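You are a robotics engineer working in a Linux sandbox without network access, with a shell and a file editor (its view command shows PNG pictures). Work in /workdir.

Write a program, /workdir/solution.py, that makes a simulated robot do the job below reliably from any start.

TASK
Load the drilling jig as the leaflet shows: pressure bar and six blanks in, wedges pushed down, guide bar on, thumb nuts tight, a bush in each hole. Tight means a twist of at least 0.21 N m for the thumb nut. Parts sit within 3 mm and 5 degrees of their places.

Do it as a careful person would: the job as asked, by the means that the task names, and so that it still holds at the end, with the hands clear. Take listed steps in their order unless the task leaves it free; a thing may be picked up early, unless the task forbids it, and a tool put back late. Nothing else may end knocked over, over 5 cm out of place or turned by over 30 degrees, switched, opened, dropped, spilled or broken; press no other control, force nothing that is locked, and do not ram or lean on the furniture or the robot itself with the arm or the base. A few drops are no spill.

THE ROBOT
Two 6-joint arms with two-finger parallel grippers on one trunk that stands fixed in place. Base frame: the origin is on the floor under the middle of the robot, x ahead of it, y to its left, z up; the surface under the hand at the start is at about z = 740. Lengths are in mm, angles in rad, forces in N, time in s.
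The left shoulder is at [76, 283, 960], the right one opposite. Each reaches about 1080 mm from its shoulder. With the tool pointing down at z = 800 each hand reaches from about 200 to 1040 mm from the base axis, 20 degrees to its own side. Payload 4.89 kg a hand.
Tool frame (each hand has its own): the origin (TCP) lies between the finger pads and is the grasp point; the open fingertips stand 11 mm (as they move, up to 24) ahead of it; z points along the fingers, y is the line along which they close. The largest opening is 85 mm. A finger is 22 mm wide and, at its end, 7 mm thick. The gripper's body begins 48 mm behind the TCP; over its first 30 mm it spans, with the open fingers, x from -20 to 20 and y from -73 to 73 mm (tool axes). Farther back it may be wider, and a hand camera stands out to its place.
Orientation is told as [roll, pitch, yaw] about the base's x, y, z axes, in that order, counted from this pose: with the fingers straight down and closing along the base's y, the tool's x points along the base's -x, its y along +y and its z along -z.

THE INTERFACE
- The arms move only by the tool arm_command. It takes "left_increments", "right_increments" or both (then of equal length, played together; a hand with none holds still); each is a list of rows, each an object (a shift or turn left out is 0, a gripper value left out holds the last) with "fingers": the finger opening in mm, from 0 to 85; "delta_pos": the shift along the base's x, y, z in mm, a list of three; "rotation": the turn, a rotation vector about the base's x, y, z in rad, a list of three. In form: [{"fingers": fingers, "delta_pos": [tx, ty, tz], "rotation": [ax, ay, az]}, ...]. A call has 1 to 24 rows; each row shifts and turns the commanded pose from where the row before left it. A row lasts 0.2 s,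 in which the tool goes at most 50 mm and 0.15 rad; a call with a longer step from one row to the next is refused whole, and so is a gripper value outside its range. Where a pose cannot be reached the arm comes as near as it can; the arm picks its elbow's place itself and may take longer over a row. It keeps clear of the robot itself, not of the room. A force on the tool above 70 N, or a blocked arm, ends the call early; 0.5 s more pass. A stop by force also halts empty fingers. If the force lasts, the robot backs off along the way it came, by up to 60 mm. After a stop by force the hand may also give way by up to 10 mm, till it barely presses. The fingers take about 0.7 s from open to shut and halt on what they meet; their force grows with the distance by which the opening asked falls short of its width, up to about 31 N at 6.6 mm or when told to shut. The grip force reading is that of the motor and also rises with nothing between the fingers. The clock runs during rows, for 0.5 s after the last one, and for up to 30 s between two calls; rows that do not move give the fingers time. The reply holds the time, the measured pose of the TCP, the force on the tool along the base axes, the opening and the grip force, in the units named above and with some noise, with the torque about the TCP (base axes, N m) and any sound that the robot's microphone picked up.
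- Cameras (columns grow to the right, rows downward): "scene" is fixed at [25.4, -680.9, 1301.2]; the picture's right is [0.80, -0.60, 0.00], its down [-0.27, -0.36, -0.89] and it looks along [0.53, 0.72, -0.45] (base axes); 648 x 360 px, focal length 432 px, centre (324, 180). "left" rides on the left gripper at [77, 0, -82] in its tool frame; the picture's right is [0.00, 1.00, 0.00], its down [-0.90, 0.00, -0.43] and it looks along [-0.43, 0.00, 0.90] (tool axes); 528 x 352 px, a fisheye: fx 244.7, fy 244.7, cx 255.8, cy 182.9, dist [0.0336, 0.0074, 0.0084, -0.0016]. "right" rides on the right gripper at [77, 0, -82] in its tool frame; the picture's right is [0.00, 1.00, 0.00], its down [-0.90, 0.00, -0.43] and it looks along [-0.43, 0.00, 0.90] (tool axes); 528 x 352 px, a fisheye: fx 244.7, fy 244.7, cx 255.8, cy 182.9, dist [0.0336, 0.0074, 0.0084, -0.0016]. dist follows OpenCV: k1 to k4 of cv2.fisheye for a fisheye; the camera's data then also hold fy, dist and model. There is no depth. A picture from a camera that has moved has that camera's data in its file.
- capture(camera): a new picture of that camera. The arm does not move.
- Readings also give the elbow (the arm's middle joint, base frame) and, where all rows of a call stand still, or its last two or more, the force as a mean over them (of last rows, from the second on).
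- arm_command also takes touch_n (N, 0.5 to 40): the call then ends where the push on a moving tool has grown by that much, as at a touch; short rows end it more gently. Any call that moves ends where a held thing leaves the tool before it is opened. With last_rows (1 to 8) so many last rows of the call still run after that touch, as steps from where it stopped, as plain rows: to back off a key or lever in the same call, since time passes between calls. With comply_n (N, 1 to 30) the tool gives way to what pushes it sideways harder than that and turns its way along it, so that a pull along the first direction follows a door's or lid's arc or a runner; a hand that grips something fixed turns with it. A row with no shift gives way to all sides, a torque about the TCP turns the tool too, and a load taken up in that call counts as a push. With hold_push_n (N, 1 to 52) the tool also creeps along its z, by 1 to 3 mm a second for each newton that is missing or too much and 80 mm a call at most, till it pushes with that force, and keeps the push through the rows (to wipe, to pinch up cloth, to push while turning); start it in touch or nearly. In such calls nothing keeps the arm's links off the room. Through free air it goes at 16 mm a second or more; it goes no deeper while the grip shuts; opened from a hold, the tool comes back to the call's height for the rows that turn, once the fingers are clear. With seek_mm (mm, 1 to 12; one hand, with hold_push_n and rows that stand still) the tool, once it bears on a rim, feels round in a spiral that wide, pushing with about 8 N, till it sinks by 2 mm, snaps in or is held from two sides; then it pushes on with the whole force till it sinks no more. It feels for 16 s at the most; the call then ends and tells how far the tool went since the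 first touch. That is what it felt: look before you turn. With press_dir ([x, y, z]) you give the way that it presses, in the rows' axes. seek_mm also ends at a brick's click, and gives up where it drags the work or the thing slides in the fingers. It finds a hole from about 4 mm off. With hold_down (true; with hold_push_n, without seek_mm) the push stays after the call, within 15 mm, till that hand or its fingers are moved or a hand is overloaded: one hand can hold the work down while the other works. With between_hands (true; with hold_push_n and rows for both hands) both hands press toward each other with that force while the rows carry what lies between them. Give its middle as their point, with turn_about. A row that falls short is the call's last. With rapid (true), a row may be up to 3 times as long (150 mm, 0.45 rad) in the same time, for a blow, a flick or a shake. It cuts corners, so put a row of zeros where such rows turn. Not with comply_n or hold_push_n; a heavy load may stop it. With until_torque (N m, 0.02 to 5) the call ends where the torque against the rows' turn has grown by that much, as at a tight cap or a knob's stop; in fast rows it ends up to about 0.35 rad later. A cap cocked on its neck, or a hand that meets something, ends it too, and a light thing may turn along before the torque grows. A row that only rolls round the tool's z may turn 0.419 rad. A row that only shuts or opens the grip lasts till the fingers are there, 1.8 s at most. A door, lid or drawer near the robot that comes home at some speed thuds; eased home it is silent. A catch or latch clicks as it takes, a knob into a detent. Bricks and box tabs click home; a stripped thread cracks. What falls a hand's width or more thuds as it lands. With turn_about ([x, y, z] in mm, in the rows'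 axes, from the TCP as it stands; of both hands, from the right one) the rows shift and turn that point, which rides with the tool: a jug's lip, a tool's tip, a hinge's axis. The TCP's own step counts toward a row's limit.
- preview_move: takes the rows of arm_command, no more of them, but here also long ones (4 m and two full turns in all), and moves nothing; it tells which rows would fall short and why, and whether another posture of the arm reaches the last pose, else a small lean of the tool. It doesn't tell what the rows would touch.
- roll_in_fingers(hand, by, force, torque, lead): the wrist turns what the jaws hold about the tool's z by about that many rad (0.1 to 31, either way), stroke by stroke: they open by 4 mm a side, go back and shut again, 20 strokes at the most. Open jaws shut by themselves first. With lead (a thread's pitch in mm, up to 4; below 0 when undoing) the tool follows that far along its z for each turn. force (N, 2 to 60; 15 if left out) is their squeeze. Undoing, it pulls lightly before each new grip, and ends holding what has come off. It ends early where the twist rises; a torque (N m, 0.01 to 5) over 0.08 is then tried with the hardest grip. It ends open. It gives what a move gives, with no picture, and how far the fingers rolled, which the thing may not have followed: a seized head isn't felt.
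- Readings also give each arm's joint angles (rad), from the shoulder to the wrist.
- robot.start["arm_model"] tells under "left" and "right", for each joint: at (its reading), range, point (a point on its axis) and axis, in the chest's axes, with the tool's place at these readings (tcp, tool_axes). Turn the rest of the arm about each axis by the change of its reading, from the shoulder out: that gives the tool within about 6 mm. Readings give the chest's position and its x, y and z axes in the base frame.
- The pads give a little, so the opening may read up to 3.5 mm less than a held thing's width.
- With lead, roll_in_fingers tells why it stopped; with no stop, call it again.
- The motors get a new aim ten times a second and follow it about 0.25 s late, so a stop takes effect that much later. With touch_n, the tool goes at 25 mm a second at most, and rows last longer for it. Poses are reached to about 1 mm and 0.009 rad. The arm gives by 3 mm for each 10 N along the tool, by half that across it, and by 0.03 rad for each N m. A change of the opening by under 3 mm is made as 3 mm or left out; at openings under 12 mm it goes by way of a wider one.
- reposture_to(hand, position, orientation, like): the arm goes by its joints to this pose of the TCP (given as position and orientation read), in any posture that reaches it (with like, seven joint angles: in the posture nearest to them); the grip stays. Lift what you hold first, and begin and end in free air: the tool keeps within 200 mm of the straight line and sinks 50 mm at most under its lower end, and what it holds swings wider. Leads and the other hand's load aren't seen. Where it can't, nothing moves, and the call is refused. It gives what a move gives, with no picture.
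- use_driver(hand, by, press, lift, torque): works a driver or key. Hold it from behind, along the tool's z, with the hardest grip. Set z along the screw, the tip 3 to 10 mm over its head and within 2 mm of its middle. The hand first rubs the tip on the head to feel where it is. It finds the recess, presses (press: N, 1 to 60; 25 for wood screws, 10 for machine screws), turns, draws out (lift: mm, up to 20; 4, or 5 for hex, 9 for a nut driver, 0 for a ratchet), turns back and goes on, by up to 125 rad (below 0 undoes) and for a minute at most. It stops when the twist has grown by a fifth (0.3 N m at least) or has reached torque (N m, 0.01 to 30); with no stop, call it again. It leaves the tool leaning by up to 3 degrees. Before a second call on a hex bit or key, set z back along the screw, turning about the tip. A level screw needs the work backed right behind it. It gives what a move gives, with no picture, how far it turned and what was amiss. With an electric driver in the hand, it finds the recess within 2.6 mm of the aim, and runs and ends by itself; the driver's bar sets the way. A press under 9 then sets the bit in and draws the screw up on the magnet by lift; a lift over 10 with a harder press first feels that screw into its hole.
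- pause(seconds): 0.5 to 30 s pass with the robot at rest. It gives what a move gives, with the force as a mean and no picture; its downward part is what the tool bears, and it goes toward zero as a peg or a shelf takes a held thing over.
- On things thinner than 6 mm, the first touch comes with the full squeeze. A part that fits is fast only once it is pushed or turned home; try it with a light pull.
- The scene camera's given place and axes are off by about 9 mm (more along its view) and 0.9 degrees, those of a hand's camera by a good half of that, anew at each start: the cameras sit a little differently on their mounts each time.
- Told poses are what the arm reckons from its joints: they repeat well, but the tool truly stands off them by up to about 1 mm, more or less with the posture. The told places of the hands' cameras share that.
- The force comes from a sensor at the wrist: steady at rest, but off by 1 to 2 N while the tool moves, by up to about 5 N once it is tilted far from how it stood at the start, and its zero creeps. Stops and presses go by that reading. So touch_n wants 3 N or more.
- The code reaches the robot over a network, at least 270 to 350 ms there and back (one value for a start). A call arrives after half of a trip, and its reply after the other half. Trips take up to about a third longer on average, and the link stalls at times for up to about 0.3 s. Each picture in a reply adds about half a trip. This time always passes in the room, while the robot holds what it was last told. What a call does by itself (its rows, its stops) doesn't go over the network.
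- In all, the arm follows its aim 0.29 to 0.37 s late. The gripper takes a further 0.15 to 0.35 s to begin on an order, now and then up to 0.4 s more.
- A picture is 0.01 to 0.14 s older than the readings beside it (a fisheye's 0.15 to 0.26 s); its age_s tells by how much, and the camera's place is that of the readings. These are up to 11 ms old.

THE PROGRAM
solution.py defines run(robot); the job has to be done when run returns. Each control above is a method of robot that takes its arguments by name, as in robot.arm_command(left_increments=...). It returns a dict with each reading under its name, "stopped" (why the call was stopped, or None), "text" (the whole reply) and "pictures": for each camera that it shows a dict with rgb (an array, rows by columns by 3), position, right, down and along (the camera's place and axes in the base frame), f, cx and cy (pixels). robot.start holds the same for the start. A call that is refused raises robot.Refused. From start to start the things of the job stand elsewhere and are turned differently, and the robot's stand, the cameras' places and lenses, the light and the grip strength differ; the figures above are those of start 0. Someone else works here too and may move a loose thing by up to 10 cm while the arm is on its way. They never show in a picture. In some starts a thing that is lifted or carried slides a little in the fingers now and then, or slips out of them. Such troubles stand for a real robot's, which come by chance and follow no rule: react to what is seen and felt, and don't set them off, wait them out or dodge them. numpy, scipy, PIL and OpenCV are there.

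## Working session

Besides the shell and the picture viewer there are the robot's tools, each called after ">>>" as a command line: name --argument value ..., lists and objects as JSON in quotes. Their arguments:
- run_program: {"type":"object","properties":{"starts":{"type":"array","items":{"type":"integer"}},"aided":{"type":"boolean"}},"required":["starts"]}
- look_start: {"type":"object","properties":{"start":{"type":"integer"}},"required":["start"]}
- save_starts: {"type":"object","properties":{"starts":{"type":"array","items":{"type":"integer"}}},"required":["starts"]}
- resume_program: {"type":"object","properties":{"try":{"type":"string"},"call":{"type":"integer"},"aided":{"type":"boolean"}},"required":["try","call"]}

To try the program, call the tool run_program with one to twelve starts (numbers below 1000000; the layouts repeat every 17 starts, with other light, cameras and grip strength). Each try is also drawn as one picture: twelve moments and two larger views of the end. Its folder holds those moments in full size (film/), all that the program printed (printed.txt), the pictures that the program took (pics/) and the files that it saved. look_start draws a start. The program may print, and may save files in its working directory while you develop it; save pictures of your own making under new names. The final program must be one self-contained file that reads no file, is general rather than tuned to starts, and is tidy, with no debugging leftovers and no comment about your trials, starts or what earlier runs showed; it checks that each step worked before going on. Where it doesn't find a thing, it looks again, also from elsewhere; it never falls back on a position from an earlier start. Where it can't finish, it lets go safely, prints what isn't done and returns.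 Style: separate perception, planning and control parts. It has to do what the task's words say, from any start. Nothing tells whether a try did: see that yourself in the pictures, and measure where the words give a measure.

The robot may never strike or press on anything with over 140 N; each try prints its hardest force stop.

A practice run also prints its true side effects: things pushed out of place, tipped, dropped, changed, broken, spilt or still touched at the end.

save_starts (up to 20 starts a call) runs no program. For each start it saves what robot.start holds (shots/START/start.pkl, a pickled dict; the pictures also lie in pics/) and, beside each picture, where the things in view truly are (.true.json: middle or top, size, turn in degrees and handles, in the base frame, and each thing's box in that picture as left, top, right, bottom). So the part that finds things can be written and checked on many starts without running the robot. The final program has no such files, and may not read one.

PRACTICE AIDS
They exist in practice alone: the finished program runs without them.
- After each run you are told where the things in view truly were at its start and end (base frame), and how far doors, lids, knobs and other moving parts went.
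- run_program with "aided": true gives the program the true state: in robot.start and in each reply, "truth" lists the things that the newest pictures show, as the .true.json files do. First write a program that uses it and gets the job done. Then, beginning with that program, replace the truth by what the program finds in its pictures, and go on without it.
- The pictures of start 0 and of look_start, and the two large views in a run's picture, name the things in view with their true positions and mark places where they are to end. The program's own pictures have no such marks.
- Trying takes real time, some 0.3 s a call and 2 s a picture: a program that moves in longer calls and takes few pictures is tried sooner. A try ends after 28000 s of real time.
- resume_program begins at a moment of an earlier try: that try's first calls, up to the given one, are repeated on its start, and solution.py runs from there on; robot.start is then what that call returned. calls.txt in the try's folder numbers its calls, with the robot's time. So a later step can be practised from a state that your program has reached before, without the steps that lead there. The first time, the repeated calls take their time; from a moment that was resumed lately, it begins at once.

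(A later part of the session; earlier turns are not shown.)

```bash
cd /workdir; ls; wc -l src/*.py dev/*; cat src/1_geometry.py src/2_models.py
```

```text
__pycache__
dev
pics
runs
shots
solution.py
src
start0
v
    196 src/1_geometry.py
    181 src/2_models.py
    253 src/3_views.py
    227 src/4_finding.py
    235 src/5_planning.py
    118 src/6_control.py
    347 src/7_job.py
     28 dev/base0.py
     46 dev/base1.py
      6 dev/build.sh
      0 dev/cal
     15 dev/ex1.py
     23 dev/ex10.py
     22 dev/ex11.py
     14 dev/ex12.py
      8 dev/ex13.py
     51 dev/ex2.py
     22 dev/ex20.py
     28 dev/ex3.py
     17 dev/ex4.py
     17 dev/ex5.py
      8 dev/ex6.py
     16 dev/ex7.py
     19 dev/ex8.py
     11 dev/ex9.py
     97 dev/hooks.py
     20 dev/jigm.py
     60 dev/lib.py
    138 dev/meas.py
     15 dev/mont.py
      0 dev/p0.pkl
     88 dev/p1.pkl
    226 dev/p2.pkl
     49 dev/p3.pkl
     10 dev/resume.py
     20 dev/t1.py
     27 dev/t2.py
     16 dev/t3.py
     23 dev/t4.py
     48 dev/t5.py
     14 dev/t6.py
     19 dev/t7.py
   2778 total
"""Load the drilling jig: pressure bar, blanks, wedges, guide bar, thumb nuts and bushes.

Sections: geometry, the things of the job, perception, planning, control, the job.
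Lengths are in mm, angles in rad, forces in N; a pose is a 4 x 4 matrix in the base frame.
"""
import itertools
from collections import namedtuple
from dataclasses import dataclass, field, replace
from functools import cached_property, lru_cache

import cv2
import numpy as np
from scipy.spatial.transform import Rotation


class Trouble(Exception):
    """A step did not work."""


# ======================================================================================
# Geometry
# ======================================================================================

def frame(axes=np.eye(3), position=(0, 0, 0)):
    pose = np.eye(4)
    pose[:3, :3], pose[:3, 3] = axes, position
    return pose


def shift(x=0.0, y=0.0, z=0.0):
    return frame(position=(x, y, z))


def turn(x=0.0, y=0.0, z=0.0):
    """The pose of a rotation vector."""
    return twisted((0, 0, 0, x, y, z))


def inverse(pose):
    return frame(pose[:3, :3].T, -pose[:3, :3].T @ pose[:3, 3])


def carry(pose, points):
    return np.asarray(points, float) @ pose[:3, :3].T + pose[:3, 3]


def rotation_vector(axes):
    return Rotation.from_matrix(axes).as_rotvec()


def twisted(twist):
    """The pose of a shift (twist[:3]) and a rotation vector (twist[3:])."""
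    return frame(cv2.Rodrigues(np.array(twist[3:], float))[0], twist[:3])


def nudge(pose, twist, about):
    """The pose shifted and turned by a twist, in and about the frame `about`."""
    return about @ twisted(twist) @ inverse(about) @ pose


def unit(vectors):
    return vectors / (np.linalg.norm(vectors, axis=-1, keepdims=True) + 1e-12)


def angle_between(a, b):
    return float(np.arccos(np.clip(unit(np.asarray(a, float)) @ unit(np.asarray(b, float)), -1, 1)))


def wrap(angle):
    return (angle + np.pi) % (2 * np.pi) - np.pi


# A convex piece spans two rings of corners. Its style tells which edges show: all of them
# ("flat"), the rims and the outline ("round"), or only the upper rim ("hole").
Piece = namedtuple("Piece", "low high style", defaults=["flat"])


def rectangle(xs, ys, z):
    (x0, x1), (y0, y1) = sorted(xs), sorted(ys)
    return np.array([[x0, y0, z], [x1, y0, z], [x1, y1, z], [x0, y1, z]], float)


def ring(radius, z, x=0.0, y=0.0, corners=24):
    angles = (np.arange(corners) + 0.5) * 2 * np.pi / corners
    return np.c_[x + radius * np.cos(angles), y + radius * np.sin(angles), np.full(corners, z)]


def box(xs, ys, zs):
    return Piece(rectangle(xs, ys, zs[0]), rectangle(xs, ys, zs[1]))


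def drum(radius, zs, x=0.0, y=0.0):
    return Piece(ring(radius, zs[0], x, y), ring(radius, zs[1], x, y), "round")


def hole(radius, z, x=0.0, y=0.0):
    """The rim of a hole in a level face; a face at z <= 0 looks down."""
    lift = 0.01 if z > 0 else -0.01
    return Piece(ring(radius, z - lift, x, y), ring(radius, z + lift, x, y), "hole")


def _spread(start, end, step):
    """Fractions that put points about `step` apart between two points."""
    count = max(1, int(round(np.linalg.norm(end - start) / step)))
    return (np.arange(count)[:, None] + 0.5) / count


def _plane(corners, inside):
    middle = corners.mean(0)
    normal = unit(np.cross(corners - middle, np.roll(corners, -1, 0) - middle).sum(0))
    normal *= np.sign(normal @ (middle - inside))
    return np.r_[normal, normal @ middle]


class Shape:
    """A solid of convex pieces, with points spread along its edges and over its faces."""

    def __init__(self, pieces, step=1.5):
        self.pieces, self.step = pieces, step
        self.solids = [piece for piece in pieces if piece.style != "hole"]
        self.corners = np.vstack([np.vstack(piece[:2]) for piece in pieces])
        self.middle = (self.corners.min(0) + self.corners.max(0)) / 2
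        self.size = np.ptp(self.corners, axis=0)
        self.radius = np.linalg.norm(self.corners - self.middle, axis=1).max()
        self.faces = [self._faces(piece) for piece in self.solids]
        self.planes = np.vstack(self.faces)
        self.first_plane = np.cumsum([0] + [len(faces) for faces in self.faces[:-1]])

    @staticmethod
    def _faces(piece):
        """The planes of a piece: its two caps, then its sides."""
        low, high = piece[:2]
        sides = np.stack([low, np.roll(low, -1, 0), np.roll(high, -1, 0), high], 1)
        inside = (low.mean(0) + high.mean(0)) / 2
        return np.array([_plane(corners, inside) for corners in [low, high, *sides]])

    @cached_property
    def edges(self):
        """Edge points: place, direction, the two faces that meet there, and whether it is smooth."""
        rows = []
        for piece in self.pieces:
            (low, high, style), faces = piece, self._faces(piece)
            for i in range(len(low)):
                side, before = faces[2 + i], faces[2 + (i - 1) % len(low)]
                j = (i + 1) % len(low)
                lines = [(high[i], high[j], faces[1], faces[1] if style == "hole" else side, False)]
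                if style != "hole":
                    lines += [(low[i], low[j], faces[0], side, False),
                              (low[i], high[i], side, before, style == "round")]
                for start, end, *meeting in lines:
                    rows += [(start + t * (end - start), unit(end - start), *meeting)
                             for t in _spread(start, end, self.step)]
        return [np.array(column) for column in zip(*rows)]

    @cached_property
    def skin(self):
        """Points on the faces, with their outward normals."""
        points, normals = [], []
        for (low, high, _), faces in zip(self.solids, self.faces):
            for i in range(len(low)):
                j = (i + 1) % len(low)
                patches = [(low[i], low[j], low.mean(0), low.mean(0), faces[0]),
                           (high[i], high[j], high.mean(0), high.mean(0), faces[1]),
                           (low[i], low[j], high[i], high[j], faces[2 + i])]
                for a, b, c, d, plane in patches:
                    for t in _spread((a + b) / 2, (c + d) / 2, 2 * self.step):
                        start, end = a + t * (c - a), b + t * (d - b)
                        points.append(start + _spread(start, end, 2 * self.step) * (end - start))
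                        normals.append(np.tile(plane[:3], (len(points[-1]), 1)))
        return np.vstack(points), np.vstack(normals)

    @cached_property
    def cloud(self):
        """Points all over it."""
        return np.vstack([self.corners, self.edges[0][~self.edges[4]], self.skin[0]])

    def hides(self, points, eye):
        """Which points the solid hides from the eye (both in its own frame)."""
        hidden = np.zeros(len(points), bool)
        sight = points - eye
        along = np.clip(sight @ (self.middle - eye) / (sight ** 2).sum(1), 0, 1)
        near = np.linalg.norm(eye + along[:, None] * sight - self.middle, axis=1) < self.radius
        if near.any():
            normals, offsets = self.planes[:, :3], self.planes[:, 3] - 0.15
            at_eye, at_point = normals @ eye - offsets, points[near] @ normals.T - offsets
            crossing = at_eye / (at_eye - at_point + 1e-12)
            enter = np.where(at_eye > 0, np.where(at_point > 0, 2, crossing), 0)
            leave = np.where((at_point > 0) & (at_eye <= 0), crossing, 1)
            hidden[near] = (np.maximum.reduceat(enter, self.first_plane, 1)
                            < np.minimum.reduceat(leave, self.first_plane, 1)).any(1)
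        return hidden

    def distance(self, points):
        """How far points (in the solid's frame) lie outside it, at the least."""
        heights = points @ self.planes[:, :3].T - self.planes[:, 3]
        return np.maximum.reduceat(heights, self.first_plane, 1).min(1)


# ======================================================================================
# The things of the job
# ======================================================================================

TABLE = 740.0                       # about the height of the bench
BENCH = ((290, 1000), (-600, 480))  # the part of the bench on which the job's things may lie

# The jig's frame lies on the bench midway between the studs: x along the row of pockets,
# y toward the back wall. A part's frame lies in the middle of its foot as it sits in the jig.
FLOOR, STOP_TOP, POST_TOP, STUD_TOP = 20.0, 49.5, 140.4, 165.0
POCKETS = (-85, -51, -17, 17, 51, 85)
STUDS = (-135.1, 135.1)
NOTCHES = (-51, 51)
GUIDE_TOP = POST_TOP + 16
SHANK = 15.5
SLOTS, SLOT_FLOOR = list(itertools.product((-28, 28), (-72, -24, 24, 72))), 6.0
BOARD_HOLES = list(itertools.product((-50, 0, 50), (-25, 25)))


def _jig():
    pieces = [box((-157.5, 157.5), (-68.1, 39.7), (0, FLOOR)), box((-112, 112), (11.5, 31.5), (FLOOR, 80))]
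    for side, stud, notch in zip((-1, 1), STUDS, NOTCHES):
        pieces += [box((121.3 * side, 148.6 * side), (-16, 15.6), (FLOOR, POST_TOP)),
                   drum(4, (POST_TOP, STUD_TOP), stud),
                   box((108.5 * side, 119.4 * side), (-41, -9), (FLOOR, STOP_TOP)),
                   box((notch - 23.8, notch - 13.2), (-60.7, -34.2), (FLOOR, 69.5)),
                   box((notch + 13.2, notch + 23.8), (-60.7, -34.2), (FLOOR, 69.5)),
                   Piece(rectangle((notch - 13.2, notch + 13.2), (-60.7, -36), FLOOR),
                         rectangle((notch - 13.2, notch + 13.2), (-60.7, -41.2), 69.5))]
    for x in range(-102, 103, 34):
        pieces += [box((x - 8.9, x + 8.9), (-8.8, 11.5), (FLOOR, 48)),
                   Piece(rectangle((x - 8.9, x + 8.9), (-8.8, 11.5), 48),
                         rectangle((x - 6.9, x + 6.9), (-8.8, 11.5), 50))]
    return Shape(pieces, step=3)


def fingertip(opening):
    """How far the fingertips stand ahead of the TCP."""
    return np.sqrt(57.5 ** 2 - (opening / 2 - 5.7) ** 2) - 33


@lru_cache(maxsize=None)
def fingers(opening):
    """The fingers with their linkage, in the tool's frame."""
    inner, tip, knuckle = opening / 2, fingertip(opening), 64.5 + 0.11 * opening
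    pieces = [box((-20, 20), (-38, 38), (-70, -49))]
    for side in (-1, 1):
        def section(x, near, far, z):
            return rectangle((-x, x), (side * near, side * far), z)
        pieces += [Piece(section(11, inner, inner + 7.5, tip - 38), section(11, inner, inner + 7.5, tip)),
                   Piece(section(11, inner, inner + 15, tip - 38), section(11, inner, inner + 14.5, tip - 8)),
                   Piece(section(14, inner, inner + 32, tip - 56), section(14, inner, inner + 32, tip - 37)),
                   Piece(section(20, 2, knuckle, -68), section(20, inner, inner + 32, tip - 46)),
                   Piece(section(20, 2, knuckle, -80), section(20, 2, knuckle, -68))]
    return Shape(pieces, step=3.5)


PALM = Shape([box((-17, 17), (-64, 64), (-100, -80)), box((-22, 22), (-42, 42), (-105, -70)),
              box((38, 100), (-18, 18), (-130, -75)), box((-56, -30), (-20, 20), (-120, -75)),
              drum(39, (-200, -100)), drum(48, (-310, -195))], step=6)
WRIST = Shape([box((40, 160), (-190, 190), (-55, 55))], step=10)

# A colour is a range of redness, blueness and brightness, each against the bench (View.tints).
GREEN = ((-1, -0.24), (-0.1, 0.25), (-3, 0.3))
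ORANGE = ((0.2, 2), (-1, -0.05), (-3, 1))
SILVER = ((-0.3, -0.07), (0.06, 0.5), (-0.3, 2))
STEEL = ((-0.3, -0.06), (0.06, 0.5), (-3, 0.1))
BRASS = ((-0.25, 0.6), (-3, -0.18), (-2, 1))
PALE = ((-0.25, 0.1), (-0.25, 0.15), (0.12, 2))
BROWN = ((0.05, 0.6), (-0.3, 0.15), (-3, -0.2))
DARK = ((-0.12, 0.25), (-0.2, 0.15), (-3, -0.35))

UPRIGHT, UPSIDE_DOWN = np.eye(4), turn(x=np.pi)
ON_X_FACE, ON_Y_FACE = turn(y=np.pi / 2), turn(x=np.pi / 2)


@dataclass(frozen=True, eq=False)
class Kind:
    """A sort of thing.

    `rests` are the ways in which it can lie, and turned by `period` it looks the same. It is found
    by the colour and outline of its `marks`, or else of its whole shape, `sink` under their top.
    A `plain` one has that colour on all sides.
    """
    name: str
    shape: Shape
    colour: tuple
    rests: tuple = (UPRIGHT,)
    period: float = np.pi
    marks: Shape = None
    sink: float = 0.0
    plain: bool = False

    def resting(self, rest, x=0.0, y=0.0, yaw=0.0, height=TABLE):
        """Its pose with the middle over (x, y), lying on a level surface."""
        middle, lowest = carry(rest, self.shape.middle), carry(rest, self.shape.corners)[:, 2].min()
        return shift(x, y, height) @ turn(z=yaw) @ shift(-middle[0], -middle[1], -lowest) @ rest


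JIG = Kind("jig", _jig(), GREEN, marks=Shape([box((-157.5, 157.5), (-68.1, 39.7), (0, FLOOR))]))
LEAFLET = Kind("leaflet", Shape([Piece(rectangle((0, 280), (-213.5, 213.5), 0),
                                       rectangle((139, 141), (-213.5, 213.5), 277))], step=5),
               SILVER, marks=Shape([box((0, 24), (-213.5, 213.5), (0, 1))]))
RACK = Kind("rack", Shape([box((-52, 52), (-98, 98), (0, 31))], step=3), PALE,
            marks=Shape([box((x - 7.5, x + 7.5), (y - 11.5, y + 11.5), (0, 120 + SLOT_FLOOR)) for x, y in SLOTS]))
BOARD = Kind("bush board", Shape([box((-68, 68), (-42, 42), (0, 18))]
                                 + [hole(6.9, 18, *place) for place in BOARD_HOLES], step=2),
             DARK, marks=Shape([drum(6.9, (0, 18), *place) for place in BOARD_HOLES]))
BAR = Kind("pressure bar", Shape([box((-107.5, 107.5), (-9, 9), (0, 50))], step=2), ORANGE, (UPRIGHT, ON_Y_FACE),
           plain=True)
BLANK = Kind("blank", Shape([box((-7.5, 7.5), (-11.5, 11.5), (0, 120))]), PALE, (UPRIGHT, ON_X_FACE, ON_Y_FACE))
WEDGE = Kind("wedge", Shape([Piece(rectangle((-12.5, 12.5), (-3.85, 3.85), 0), rectangle((-12.5, 12.5), (-8, 8), 80))]),
             BROWN, (ON_X_FACE, turn(x=np.pi / 2 - 0.052)))
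GUIDE = Kind("guide bar", Shape([box((-152, 152), (-15, 15), (0, 16))]
                                + [hole(6.25, z, x) for x in POCKETS for z in (0, 16)]
                                + [hole(4.45, z, x) for x in STUDS for z in (0, 16)], step=2),
             SILVER, (UPRIGHT, ON_Y_FACE), plain=True)
NUT = Kind("thumb nut", Shape([drum(9.5, (0, 8)), Piece(ring(16.1, 8, corners=8), ring(16.1, 20, corners=8)),
                               hole(4.4, 0), hole(4.4, 20)], step=1),
           STEEL, (UPRIGHT, UPSIDE_DOWN, ON_Y_FACE), np.pi / 4, sink=2, plain=True)
BUSH = Kind("bush", Shape([drum(6, (0, SHANK)), drum(9, (SHANK, 26)), hole(4.25, 0), hole(4.25, 26)], step=1),
            BRASS, (UPRIGHT, UPSIDE_DOWN, turn(x=np.radians(77))), 0.0, sink=6, plain=True)


@dataclass(eq=False)
class Body:
    """One thing, and where it was last seen."""
    kind: Kind
    pose: np.ndarray
    score: float = 0.0

    @property
    def upright(self):
        return self.pose[2, 2] > 0.95

    @property
    def shape(self):
        return self.kind.shape

    @property
    def middle(self):
        return carry(self.pose, self.shape.middle)

    def reversed(self):
        """The same thing, turned the other way round on the spot."""
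        pivot = carry(self.pose, (self.kind.marks or self.shape).middle)
        return Body(self.kind, nudge(self.pose, (0, 0, 0, 0, 0, np.pi), shift(*pivot)))

    def distance(self, points):
        return self.shape.distance(carry(inverse(self.pose), points))


@dataclass(frozen=True, eq=False)
class Seat:
    """Where a part goes, in the jig's frame.

    It is sighted at `entry` above that, can meet something from `mouth` on, is lowered till it bears
    `touch`, and counts as put in once it is `slack` above its place or less.
    """
    kind: Kind
    x: float
    y: float
    z: float
    entry: float
    mouth: float
    touch: float = 5.0
    slack: float = 3.0

    def pose(self, jig):
        return jig.pose @ shift(self.x, self.y, self.z)


BAR_SEAT = Seat(BAR, 0, -23.5, FLOOR, 62, 50, slack=6)
BLANK_SEATS = [Seat(BLANK, x, -1.2, FLOOR, 72, 60, touch=8, slack=6) for x in POCKETS[::-1]]
WEDGE_SEATS = [Seat(WEDGE, x, -35.3, FLOOR + 6, 72, 44, slack=25) for x in NOTCHES[::-1]]
GUIDE_SEAT = Seat(GUIDE, 0, 0, POST_TOP, 37, STUD_TOP - POST_TOP)
NUT_SEATS = [Seat(NUT, x, 0, GUIDE_TOP, 22, STUD_TOP - GUIDE_TOP, slack=10) for x in STUDS]
BUSH_SEATS = [Seat(BUSH, x, 0, GUIDE_TOP - SHANK, 28, SHANK) for x in POCKETS]
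SEATS = [BAR_SEAT, *BLANK_SEATS, *WEDGE_SEATS, GUIDE_SEAT, *NUT_SEATS, *BUSH_SEATS]wc: dev/cal: Is a directory
```

```bash
cd /workdir; cat src/3_views.py
```

```text
# ======================================================================================
# Perception: pictures, and shapes fitted to their edges
# ======================================================================================

SCATTER = np.vstack([np.zeros(12), np.random.default_rng(0).normal(size=(1500, 12))])


def told_pose(picture):
    axes = np.array([picture["right"], picture["down"], picture["along"]]).T
    return frame(Rotation.from_matrix(axes).as_matrix(), picture["position"])


def sample(image, pixels, interpolation=cv2.INTER_LINEAR):
    pixels = pixels.astype(np.float32)
    return cv2.remap(image, pixels[..., 0], pixels[..., 1], interpolation)


def level_grid(area, pitch, height):
    xs, ys = np.meshgrid(*(np.arange(low, high, pitch) for low, high in area))
    return np.dstack([xs, ys, np.full(xs.shape, height)])


def edge_field(image, floor):
    """Edges as vectors of the doubled angle: about 1 long where the slope is well over `floor`."""
    across, down = (np.atleast_3d(cv2.Scharr(image, cv2.CV_32F, *order)) / 32 for order in ((1, 0), (0, 1)))
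    xx, yy, xy = ((a * b).mean(2) for a, b in ((across, across), (down, down), (across, down)))
    return np.dstack([xx - yy, 2 * xy]) / (xx + yy + floor ** 2)[..., None]


def doubled(normals):
    x, y = normals[..., 0], normals[..., 1]
    return np.stack([x * x - y * y, 2 * x * y], -1)


class Camera:
    """A hand's camera: where it is told to sit on the tool, and how far it truly sits off that."""

    def __init__(self, picture, tool):
        self.mount = inverse(tool) @ told_pose(picture)
        self.error = np.eye(4)
        self.calibrated = False
        self.bench_tint = None


class View:
    """One picture of a hand's fisheye camera."""

    def __init__(self, picture, camera, opening):
        self.camera, self.opening, self.told = camera, opening, told_pose(picture)
        self.tool = self.told @ inverse(camera.mount)
        self.focal = np.array([picture["f"], picture["fy"]])
        self.centre = np.array([picture["cx"], picture["cy"]]) - 0.5
        self.bend = np.r_[1, picture["dist"]][::-1]
        self.rgb = picture["rgb"]
        self.image = cv2.GaussianBlur(self.rgb.astype(np.float32) / 255, (0, 0), 0.7)
        self.light, self.colours = self.image ** 2.2, {}
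        self.mask_hand()

    @property
    def pose(self):
        return self.told @ self.camera.error

    def pixels(self, points):
        """Where points of the camera's frame show."""
        off_axis = np.hypot(points[..., 0], points[..., 1]) + 1e-9
        angle = np.minimum(np.arctan2(off_axis, points[..., 2]), 1.6)
        reach = angle * np.polyval(self.bend, angle ** 2) / off_axis
        return points[..., :2] * reach[..., None] * self.focal + self.centre

    def project(self, points):
        return self.pixels(carry(inverse(self.pose), points))

    def silhouette(self, shape, pose):
        """The pixels that a shape covers."""
        mask, relative = np.zeros(self.rgb.shape[:2], np.uint8), inverse(self.pose) @ pose
        for low, high, _ in shape.solids:
            points = carry(relative, np.linspace(low, high, 5).reshape(-1, 3))
            cv2.fillConvexPoly(mask, cv2.convexHull(np.rint(self.pixels(points)).astype(np.int32)), 1)
        return mask

    def mask_hand(self):
        """Marks the pixels that show the room, not the hand or the lens's rim."""
        hand = self.silhouette(fingers(round(self.opening)), self.tool)
        margin = 5 if self.camera.calibrated else 20
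        rows, columns = np.indices(hand.shape)
        clear = ((cv2.distanceTransform(1 - hand, cv2.DIST_L2, 3) > margin)
                 & (np.hypot(columns - self.centre[0], rows - self.centre[1]) < 255))
        self.clear = np.pad(clear[4:-4, 4:-4], 4).astype(np.uint8)

    def shows(self, pixels):
        columns, rows = np.clip(np.rint(pixels), 0, np.array(self.clear.shape[::-1]) - 1).astype(int).T
        return self.clear[rows, columns] > 0

    @cached_property
    def grain(self):
        """The slope that grain and texture give in this picture."""
        slope = np.hypot(*np.gradient(self.image.mean(2)))
        return max(float(np.median(slope[self.clear > 0])), 0.002)

    @cached_property
    def edges(self):
        return edge_field(self.image, 3 * self.grain)

    @cached_property
    def tints(self):
        """Redness, blueness and brightness of each pixel, as logarithms over those of the bench."""
        red, green, blue = np.moveaxis(np.log(self.image + 0.03), 2, 0)
        tints = np.dstack([red - green, blue - green, (red + green + blue) / 3])
        spots = self.project(level_grid(BENCH, 10, TABLE).reshape(-1, 3))
        seen = sample(tints, spots[None, self.shows(spots)])[0]
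        if self.camera.bench_tint is None:
            self.camera.bench_tint = np.median(seen[:, :2], axis=0)
        bench = seen[np.argsort(np.linalg.norm(seen[:, :2] - self.camera.bench_tint, axis=1))[:len(seen) // 4 + 1]]
        return (tints - np.r_[self.camera.bench_tint, np.median(bench[:, 2])]).astype(np.float32)

    def coloured(self, colour):
        """How surely each pixel has this colour."""
        if colour not in self.colours:
            low, high = np.array(colour, np.float32).T
            inside = np.minimum(self.tints - low, high - self.tints) / np.float32((0.08, 0.08, 0.15))
            self.colours[colour] = np.clip(inside.min(2) + 0.5, 0, 1)
        return self.colours[colour]

    def unhidden(self, shape, relative, points, others):
        """Which points of a shape, posed relative to the camera, the picture shows."""
        in_camera = carry(relative, points)
        seen = self.shows(self.pixels(in_camera))
        for blocker, pose in [(shape, relative)] + [(body.shape, inverse(self.pose) @ body.pose) for body in others]:
            back = inverse(pose)
            seen[seen] = ~blocker.hides(carry(back, in_camera[seen]), back[:3, 3])
        return seen

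    def outline(self, shape, relative, others):
        """The edge points of a shape that show, their normals in the picture, and their weights."""
        points, directions, face_a, face_b, smooth = shape.edges
        eye = inverse(relative)[:3, 3]
        front_a, front_b = (face[:, :3] @ eye > face[:, 3] for face in (face_a, face_b))
        chosen = np.flatnonzero(np.where(smooth, front_a ^ front_b, front_a | front_b))
        chosen = chosen[self.unhidden(shape, relative, points[chosen], others)]
        points = points[chosen]
        steps = (self.pixels(carry(relative, points + shape.step * directions[chosen]))
                 - self.pixels(carry(relative, points)))
        return points, unit(steps[:, ::-1] * (-1, 1)), np.minimum(np.linalg.norm(steps, axis=1) / 3, 1)

    def surface(self, shape, relative, others):
        """Some points of a shape's faces that show, more of them where these face the camera."""
        points, normals = shape.skin
        facing = (unit(inverse(relative)[:3, 3] - points) * normals).sum(1)
        points = points[facing > np.linspace(0.1, 1, 7)[np.arange(len(points)) % 7]]
        points = points[::1 + len(points) // 120]
        return points[self.unhidden(shape, relative, points, others)]

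    def nearest_edges(self, pixels, normals, reach):
        """How far along its normal each pixel's nearest clear edge lies, and how clear that is."""
        offsets = np.arange(-reach - 1, reach + 1.01, 0.5)
        along = normals[:, None, ::-1] * (1, -1)
        lines = pixels[:, None] + normals[:, None] * offsets[:, None]
        profiles = sum(sample(self.light, lines + side * along, cv2.INTER_CUBIC) for side in (-1, 0, 1)) / 3
        slopes = np.linalg.norm(profiles[:, 2:] - profiles[:, :-2], axis=2) / np.sqrt(3)
        before, slope, after, offsets = slopes[:, :-2], slopes[:, 1:-1], slopes[:, 2:], offsets[2:-2]
        tone = np.maximum(profiles[:, 2:-2].mean(2), 0.02) ** 0.55
        clarity = np.minimum(slope / (2.2 * tone * 8 * self.grain), 1)
        merit = (slope >= before) * (slope > after) * (clarity > 0.2) * clarity
        best = np.arange(len(pixels)), (merit * np.exp(-(offsets / reach) ** 2)).argmax(1)
        fraction = (before - after)[best] / np.minimum((before - 2 * slope + after)[best], -1e-9)
        return offsets[best[1]] + 0.25 * np.clip(fraction, -1, 1), merit[best]


class EdgeFit:
    """Fits a thing to the edges of some views.

    `relative(values, view)` gives its pose in the view's camera; `doubt` tells how far from zero
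    each of the values may be expected to lie; `others` are the bodies that may hide it.
    """

    def __init__(self, kind, views, relative, doubt, others=()):
        self.kind, self.shape, self.views, self.relative, self.others = kind, kind.shape, views, relative, others
        self.doubt = np.array(doubt, float)
        self.steps = np.diag(self.doubt)[self.doubt > 0]
        self.state = np.zeros(len(self.steps))

    @property
    def values(self):
        return self.state @ self.steps

    def _outlines(self):
        for view in self.views:
            points, normals, weights = view.outline(self.shape, self.relative(self.values, view), self.others)
            if len(points) > 3:
                yield view, points, normals, weights

    def _motion(self, view, points):
        """Where the points show, and how that changes with the state."""
        places = [view.pixels(carry(self.relative(self.values + 1e-3 * step, view), points))
                  for step in [0, *self.steps]]
        return places[0], (np.stack(places[1:], -1) - places[0][..., None]) * 1e3

    def _colour_shares(self, tries):
        """How much of the surface has the thing's colour, for each of these changes of the state."""
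        shares = [np.zeros((len(tries), 1))]
        for view in self.views:
            points = view.surface(self.shape, self.relative(self.values, view), self.others)
            if len(points):
                pixels, motion = self._motion(view, points)
                shares.append(sample(view.coloured(self.kind.colour), pixels + np.moveaxis(motion @ tries.T, -1, 0)))
        return np.hstack(shares).mean(1)

    def search(self, spread=1.0):
        """Goes to the state, of many scattered about, that agrees best with edges and colour."""
        tries = SCATTER[:, :len(self.state)] * spread
        score, total = np.zeros(len(tries)), 1e-9
        for view, points, normals, weights in self._outlines():
            few = slice(None, None, 1 + len(points) // 150)
            pixels, motion = self._motion(view, points[few])
            blur = np.clip(0.12 * spread * np.linalg.norm(motion, axis=(1, 2)).mean(), 0.5, 4)
            field = sample(cv2.GaussianBlur(view.edges, (0, 0), blur), pixels + np.moveaxis(motion @ tries.T, -1, 0))
            score += (field * doubled(normals[few])).sum(2) @ weights[few] * few.step
            total += weights.sum()
        score /= total
        if self.kind.plain:
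            score += 0.6 * self._colour_shares(tries)
        self.state += tries[np.argmax(score - 0.004 * ((self.state + tries) ** 2).sum(1))]
        return self

    def refine(self, reaches=(3, 2, 1.5)):
        """Draws the outline onto the nearest edges, looking less far each time."""
        for reach in reaches:
            rows = []
            for view, points, normals, weights in self._outlines():
                pixels, motion = self._motion(view, points)
                offsets, clarity = view.nearest_edges(pixels, normals, reach)
                rows.append(((motion * normals[..., None]).sum(1), offsets, weights * clarity))
            if not rows:
                break
            slopes, offsets, weights = (np.concatenate(column) for column in zip(*rows))
            change = np.zeros(len(self.state))
            for _ in range(4):
                weighted = slopes.T * weights / (1 + ((offsets - slopes @ change) / (0.25 * reach)) ** 2)
                change = np.linalg.solve(weighted @ slopes + np.eye(len(change)), weighted @ offsets - self.state)
            self.state += change
        return self

    def support(self):
        """How well the views bear out the fit, from 0 to 1."""
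        agreement, total = 0.0, 2.0
        for view, points, normals, weights in self._outlines():
            pixels = view.pixels(carry(self.relative(self.values, view), points))
            agreement += (sample(view.edges, pixels[None])[0] * doubled(normals)).sum(1) @ weights
            total += weights.sum()
        share = self._colour_shares(np.zeros((1, len(self.state))))[0] if self.kind.plain else 1
        return float(agreement / total * min(0.3 + 1.4 * share, 1))
```

```bash
cd /workdir; cat src/4_finding.py
```

```text
# ======================================================================================
# Perception: finding the things
# ======================================================================================

SEEN, SURE = 0.25, 0.4  # the support from which a fit counts, and from which it leaves no doubt


def chart(views, area, pitch, height, colour, known):
    """The views, less the known bodies, laid on a level plane. What lies in it stays sharp."""
    grid = level_grid(area, pitch, height)
    layers, weights = np.zeros(grid.shape, np.float32), np.full(grid.shape[:2], 0.02, np.float32)
    for view in views:
        pixels, sight = view.project(grid), view.pose[:3, 3] - grid
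        steepness = np.maximum(unit(sight)[..., 2], 0).astype(np.float32)
        unknown = np.prod([view.clear] + [1 - view.silhouette(body.shape, body.pose) for body in known], 0, np.uint8)
        weight = sample(unknown, pixels, cv2.INTER_NEAREST) * steepness ** 4
        edges = edge_field(sample(view.image, pixels), 3 * view.grain)
        layers += np.dstack([edges, sample(view.coloured(colour), pixels)]) * weight[..., None]
        weights += weight
    return cv2.GaussianBlur(layers / weights[..., None], (0, 0), 0.7)


def stencil(shape, pose, pitch):
    """What a chart holds round a shape that lies at its middle."""
    half, fine = int(shape.radius / pitch) + 6, 4
    canvas = np.zeros(((2 * half + 1) * fine,) * 2, np.float32)
    for low, high, style in shape.pieces:
        corners = (carry(pose, np.vstack([low, high]))[:, :2] / pitch + half + 0.5) * fine - 0.5
        if style != "hole" or abs(pose[2, 2]) > 0.9:
            cv2.fillConvexPoly(canvas, cv2.convexHull(np.rint(corners).astype(np.int32)), float(style != "hole"))
    inside = cv2.resize(canvas, None, fx=1 / fine, fy=1 / fine, interpolation=cv2.INTER_AREA)
    edges = edge_field(inside, 0.3)
    around = cv2.dilate(inside, np.ones((9, 9))) - cv2.dilate(inside, np.ones((3, 3)))
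    return np.dstack([edges / np.linalg.norm(edges, axis=2).sum(), inside / inside.sum() - around / around.sum()]) / 2


def candidates(kind, rest, views, area, count, known):
    """The poses on the bench in which the views look most like the kind."""
    sought = replace(kind, shape=kind.marks or kind.shape)
    corners = carry(sought.resting(rest), sought.shape.corners)
    reach = np.linalg.norm(corners[:, :2], axis=1).max()
    pitch, period = np.clip(reach / 40, 2, 4), kind.period if abs(rest[2, 2]) > 0.9 else 2 * np.pi
    layers = chart(views, area, pitch, corners[:, 2].max() - kind.sink, kind.colour, known)
    best, best_yaw = np.full(layers.shape[:2], -1.0), np.zeros(layers.shape[:2])
    for yaw in np.arange(0, period + 1e-9, min(2.5 * pitch / reach, 0.4)):
        pattern = stencil(sought.shape, sought.resting(rest, yaw=yaw), pitch)
        padded = cv2.copyMakeBorder(layers, *[len(pattern) // 2] * 4, cv2.BORDER_CONSTANT)
        likeness = cv2.matchTemplate(padded, pattern, cv2.TM_CCORR)
        best_yaw[likeness > best] = yaw
        best = np.maximum(best, likeness)
    found = []
    for _ in range(count):
        _, score, _, (column, row) = cv2.minMaxLoc(best)
        x, y = area[0][0] + column * pitch, area[1][0] + row * pitch
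        found.append(Body(kind, sought.resting(rest, x, y, best_yaw[row, column]), score))
        covered = (column, row) + 1.6 * (carry(found[-1].pose, sought.shape.corners)[:, :2] - (x, y)) / pitch
        cv2.fillConvexPoly(best, cv2.convexHull(np.rint(covered).astype(np.int32)), -1)
    return found


def find_fixture(kind, views, doubt, count=1, others=()):
    """The jig, the leaflet, the rack or the board, whichever way round it stands."""
    found = []
    for body in candidates(kind, UPRIGHT, views, BENCH, count, others):
        for start in (body, body.reversed()):
            fitted = fit_body(start, views, doubt, others)
            found.append(Body(kind, fitted.pose, (body.score + 2 * fitted.score) / 3))
    return max(found, key=lambda body: body.score)


def fit_body(body, views, doubt, others=(), axes=np.eye(3)):
    """Fits a body that stands in the room. `doubt` is for its shifts along and turns about `axes`."""
    about = frame(axes, body.middle)
    fit = EdgeFit(body.kind, views, lambda values, view: inverse(view.pose) @ nudge(body.pose, values, about),
                  doubt, others).search().search(0.3).refine()
    return Body(body.kind, nudge(body.pose, fit.values, about), fit.support())


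def calibrate(camera, far, close, jig):
    """Corrects a camera's place on its hand by its views of the jig; gives the jig as it sees it."""
    start = shift(z=TABLE - jig.pose[2, 3]) @ jig.pose

    def relative(values, view):
        return inverse(view.told @ twisted(values[6:])) @ start @ twisted(values[:6])

    fit = EdgeFit(JIG, far, relative, (8, 8, 0.3, 0.001, 0.001, 0.03, 5, 5, 8, 0.008, 0.008, 0.008))
    fit.search().search(0.4).refine((5, 3))
    fit.views = close
    fit.search(0.7).search(0.3).refine((6, 5, 4, 3))
    camera.error, camera.calibrated = twisted(fit.values[6:]), True
    fit.views = far + close
    for view in fit.views:
        view.mask_hand()
    fit.refine((3, 2, 2, 1.5))
    camera.error = twisted(fit.values[6:])
    return Body(JIG, start @ twisted(fit.values[:6]), fit.support())


def fit_held(kind, held, view, others):
    """Fits a part between the pads, which let it slide and swing. Small changes are taken for noise."""
    pads = shift(z=fingertip(view.opening) - 8)

    def relative(values, view):
        return inverse(view.pose) @ view.tool @ nudge(held, values, pads)

    near = EdgeFit(kind, [view], relative, (0.25 + 2 * abs(view.tool[2, 0]), 0.25, 2, 0.004, 0.015, 0.004), others)
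    wide = EdgeFit(kind, [view], relative, (3, 0.25, 4, 0.004, 0.06, 0.004), others)
    near.search(1.5).search(0.4).refine()
    wide.search(1.3).search(0.3).search(0.1).refine()
    fit = wide if wide.support() > 1.25 * near.support() + 0.08 else near
    clear = np.abs(fit.values) > (1, np.inf, 2, np.inf, 0.024, np.inf)
    return nudge(held, fit.values * clear, pads), fit.support()


def flat_doubt(kind, pose, shift_doubt):
    """The doubt of a thing on a level surface: it may be shifted, and turned if that shows."""
    shows_turn = kind.period > 0 or abs(pose[2, 2]) < 0.9
    return shift_doubt, shift_doubt, 0, 0, 0, shows_turn * min(shift_doubt / kind.shape.radius, 0.25)


def overlaps(body, others):
    """Whether the middle of the body lies in one of the others, or the middle of one in it."""
    return any(min(other.distance(body.middle[None])[0], body.distance(other.middle[None])[0]) < 1 for other in others)


def find_lying(kind, views, area, count, others):
    """About `count` things on the bench that look like the kind in any of its ways to lie, the surest first."""
    seen = []
    for rest in kind.rests:
        for body in candidates(kind, rest, views, area, count + 2, others):
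            if body.score > 0.2 and not overlaps(body, others):
                for start in [body] if abs(rest[2, 2]) > 0.9 else [body, body.reversed()]:
                    fitted = fit_body(start, views, flat_doubt(kind, body.pose, 2.5), others)
                    seen.append(Body(kind, fitted.pose, (body.score + 2 * fitted.score) / 3))
    found = []
    for body in sorted(seen, key=lambda body: -body.score):
        if body.score > 0.3 and not overlaps(body, found):
            found.append(body)
    return found


def find_racked(rack, views, others):
    """The blanks and wedges that stand in the rack's slots."""
    def standing(kind, x, y, neighbours):
        body = Body(kind, rack.pose @ shift(x, y, SLOT_FLOOR))
        return fit_body(body, views, (0.7, 0.7, 0, 0, 0, 0.01), [rack, *neighbours, *others])

    found = []
    for _ in range(2):
        found = [max((standing(kind, *slot, found[:i] + found[i + 1:]) for kind in (BLANK, WEDGE)),
                     key=lambda body: body.score) for i, slot in enumerate(SLOTS)]
    return [body for body in found if body.score > 0.25]


class World:
    """What is known to stand on the bench, and how views change that."""

    def __init__(self):
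        self.jig = self.leaflet = self.rack = self.board = None
        self.loose, self.seated = [], {}
        self.first_views, self.first_parts = [], []

    def bodies(self, *without):
        known = [self.jig, self.leaflet, self.rack, self.board, *self.loose, *self.seated.values()]
        return [body for body in known if body and body not in without]

    def lying(self, kind):
        return [part for part in self.loose if part.kind is kind]

    def missing(self, kind):
        """How many parts of a kind are neither in the jig nor known to lie somewhere."""
        return sum(seat.kind is kind for seat in SEATS) - sum(body.kind is kind for body in self.bodies())

    def racked(self, part):
        return part.upright and self.rack.distance(carry(part.pose, [(0, 0, 5)]))[0] < 0

    def find_parts(self, views):
        """Finds the parts as they are laid out, and keeps these views."""
        for kind in (BAR, GUIDE, NUT, BUSH):
            self.loose += find_lying(kind, views, BENCH, self.missing(kind), self.bodies())[:self.missing(kind)]
        self.first_views, self.first_parts = views, [replace(part) for part in self.loose]

    def is_foreign(self, body):
        """Whether this is something that lay here all along while all parts of its kind lay elsewhere."""
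        own = [part for part in self.first_parts if part.kind is body.kind and part.score > SURE]
        if len(own) < sum(seat.kind is body.kind for seat in SEATS) or overlaps(body, own):
            return False
        fixtures = [self.jig, self.leaflet]
        return fit_body(body, self.first_views, flat_doubt(body.kind, body.pose, 1.5), fixtures).score > 0.55 * body.score

    def find_again(self, kind, views, area):
        """Forgets where the parts of a kind lay on an area of the bench, and finds them in the views."""
        (x0, x1), (y0, y1) = area
        for part in self.lying(kind):
            if x0 < part.middle[0] < x1 and y0 < part.middle[1] < y1 and not self.racked(part):
                self.loose.remove(part)
        found = find_lying(kind, views, area, self.missing(kind) + 2, self.bodies())
        self.loose += [body for body in found if not self.is_foreign(body)][:self.missing(kind)]

    def refit_jig(self, view, *in_hand):
        """Finds the jig, or the guide bar on it, as this camera sees it from here; the rest goes along."""
        mark = self.seated.get(GUIDE_SEAT, self.jig)
        seen = fit_body(mark, [view], (1, 1, 0.5, 0, 0, 0.003), self.bodies(mark) + list(in_hand))
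        if seen.score > SEEN:
            change = seen.pose @ np.linalg.inv(mark.pose)
            for body in (self.jig, *self.seated.values()):
                body.pose = change @ body.pose

    def refit_part(self, part, view):
        """Finds a loose part anew, near where it was. Tells whether it is there."""
        doubt = (1.5, 1.5, 0.5, 0.006, 0.006, 0.02) if self.racked(part) else flat_doubt(part.kind, part.pose, 2)
        seen = fit_body(part, [view], doubt, self.bodies(part))
        if seen.score > SEEN:
            part.pose, part.score = seen.pose, seen.score
        return seen.score > SEEN

    def shows_seated(self, seat, views):
        """Whether the views show a part at its seat."""
        part = self.seated[seat]
        doubt = (0.7, 1.5, 0.7, 0.015, 0.01, 0.25 if seat.kind is NUT else 0.005)
        seen = fit_body(part, views, doubt, self.bodies(part), self.jig.pose[:3, :3])
        error = carry(inverse(seat.pose(self.jig)), seen.middle) - part.shape.middle
        if seen.score > SEEN and seat.kind is NUT:
            part.pose = seen.pose
        return seen.score > SEEN and np.abs(error[:2]).max() < 4 and abs(error[2]) < 3
```

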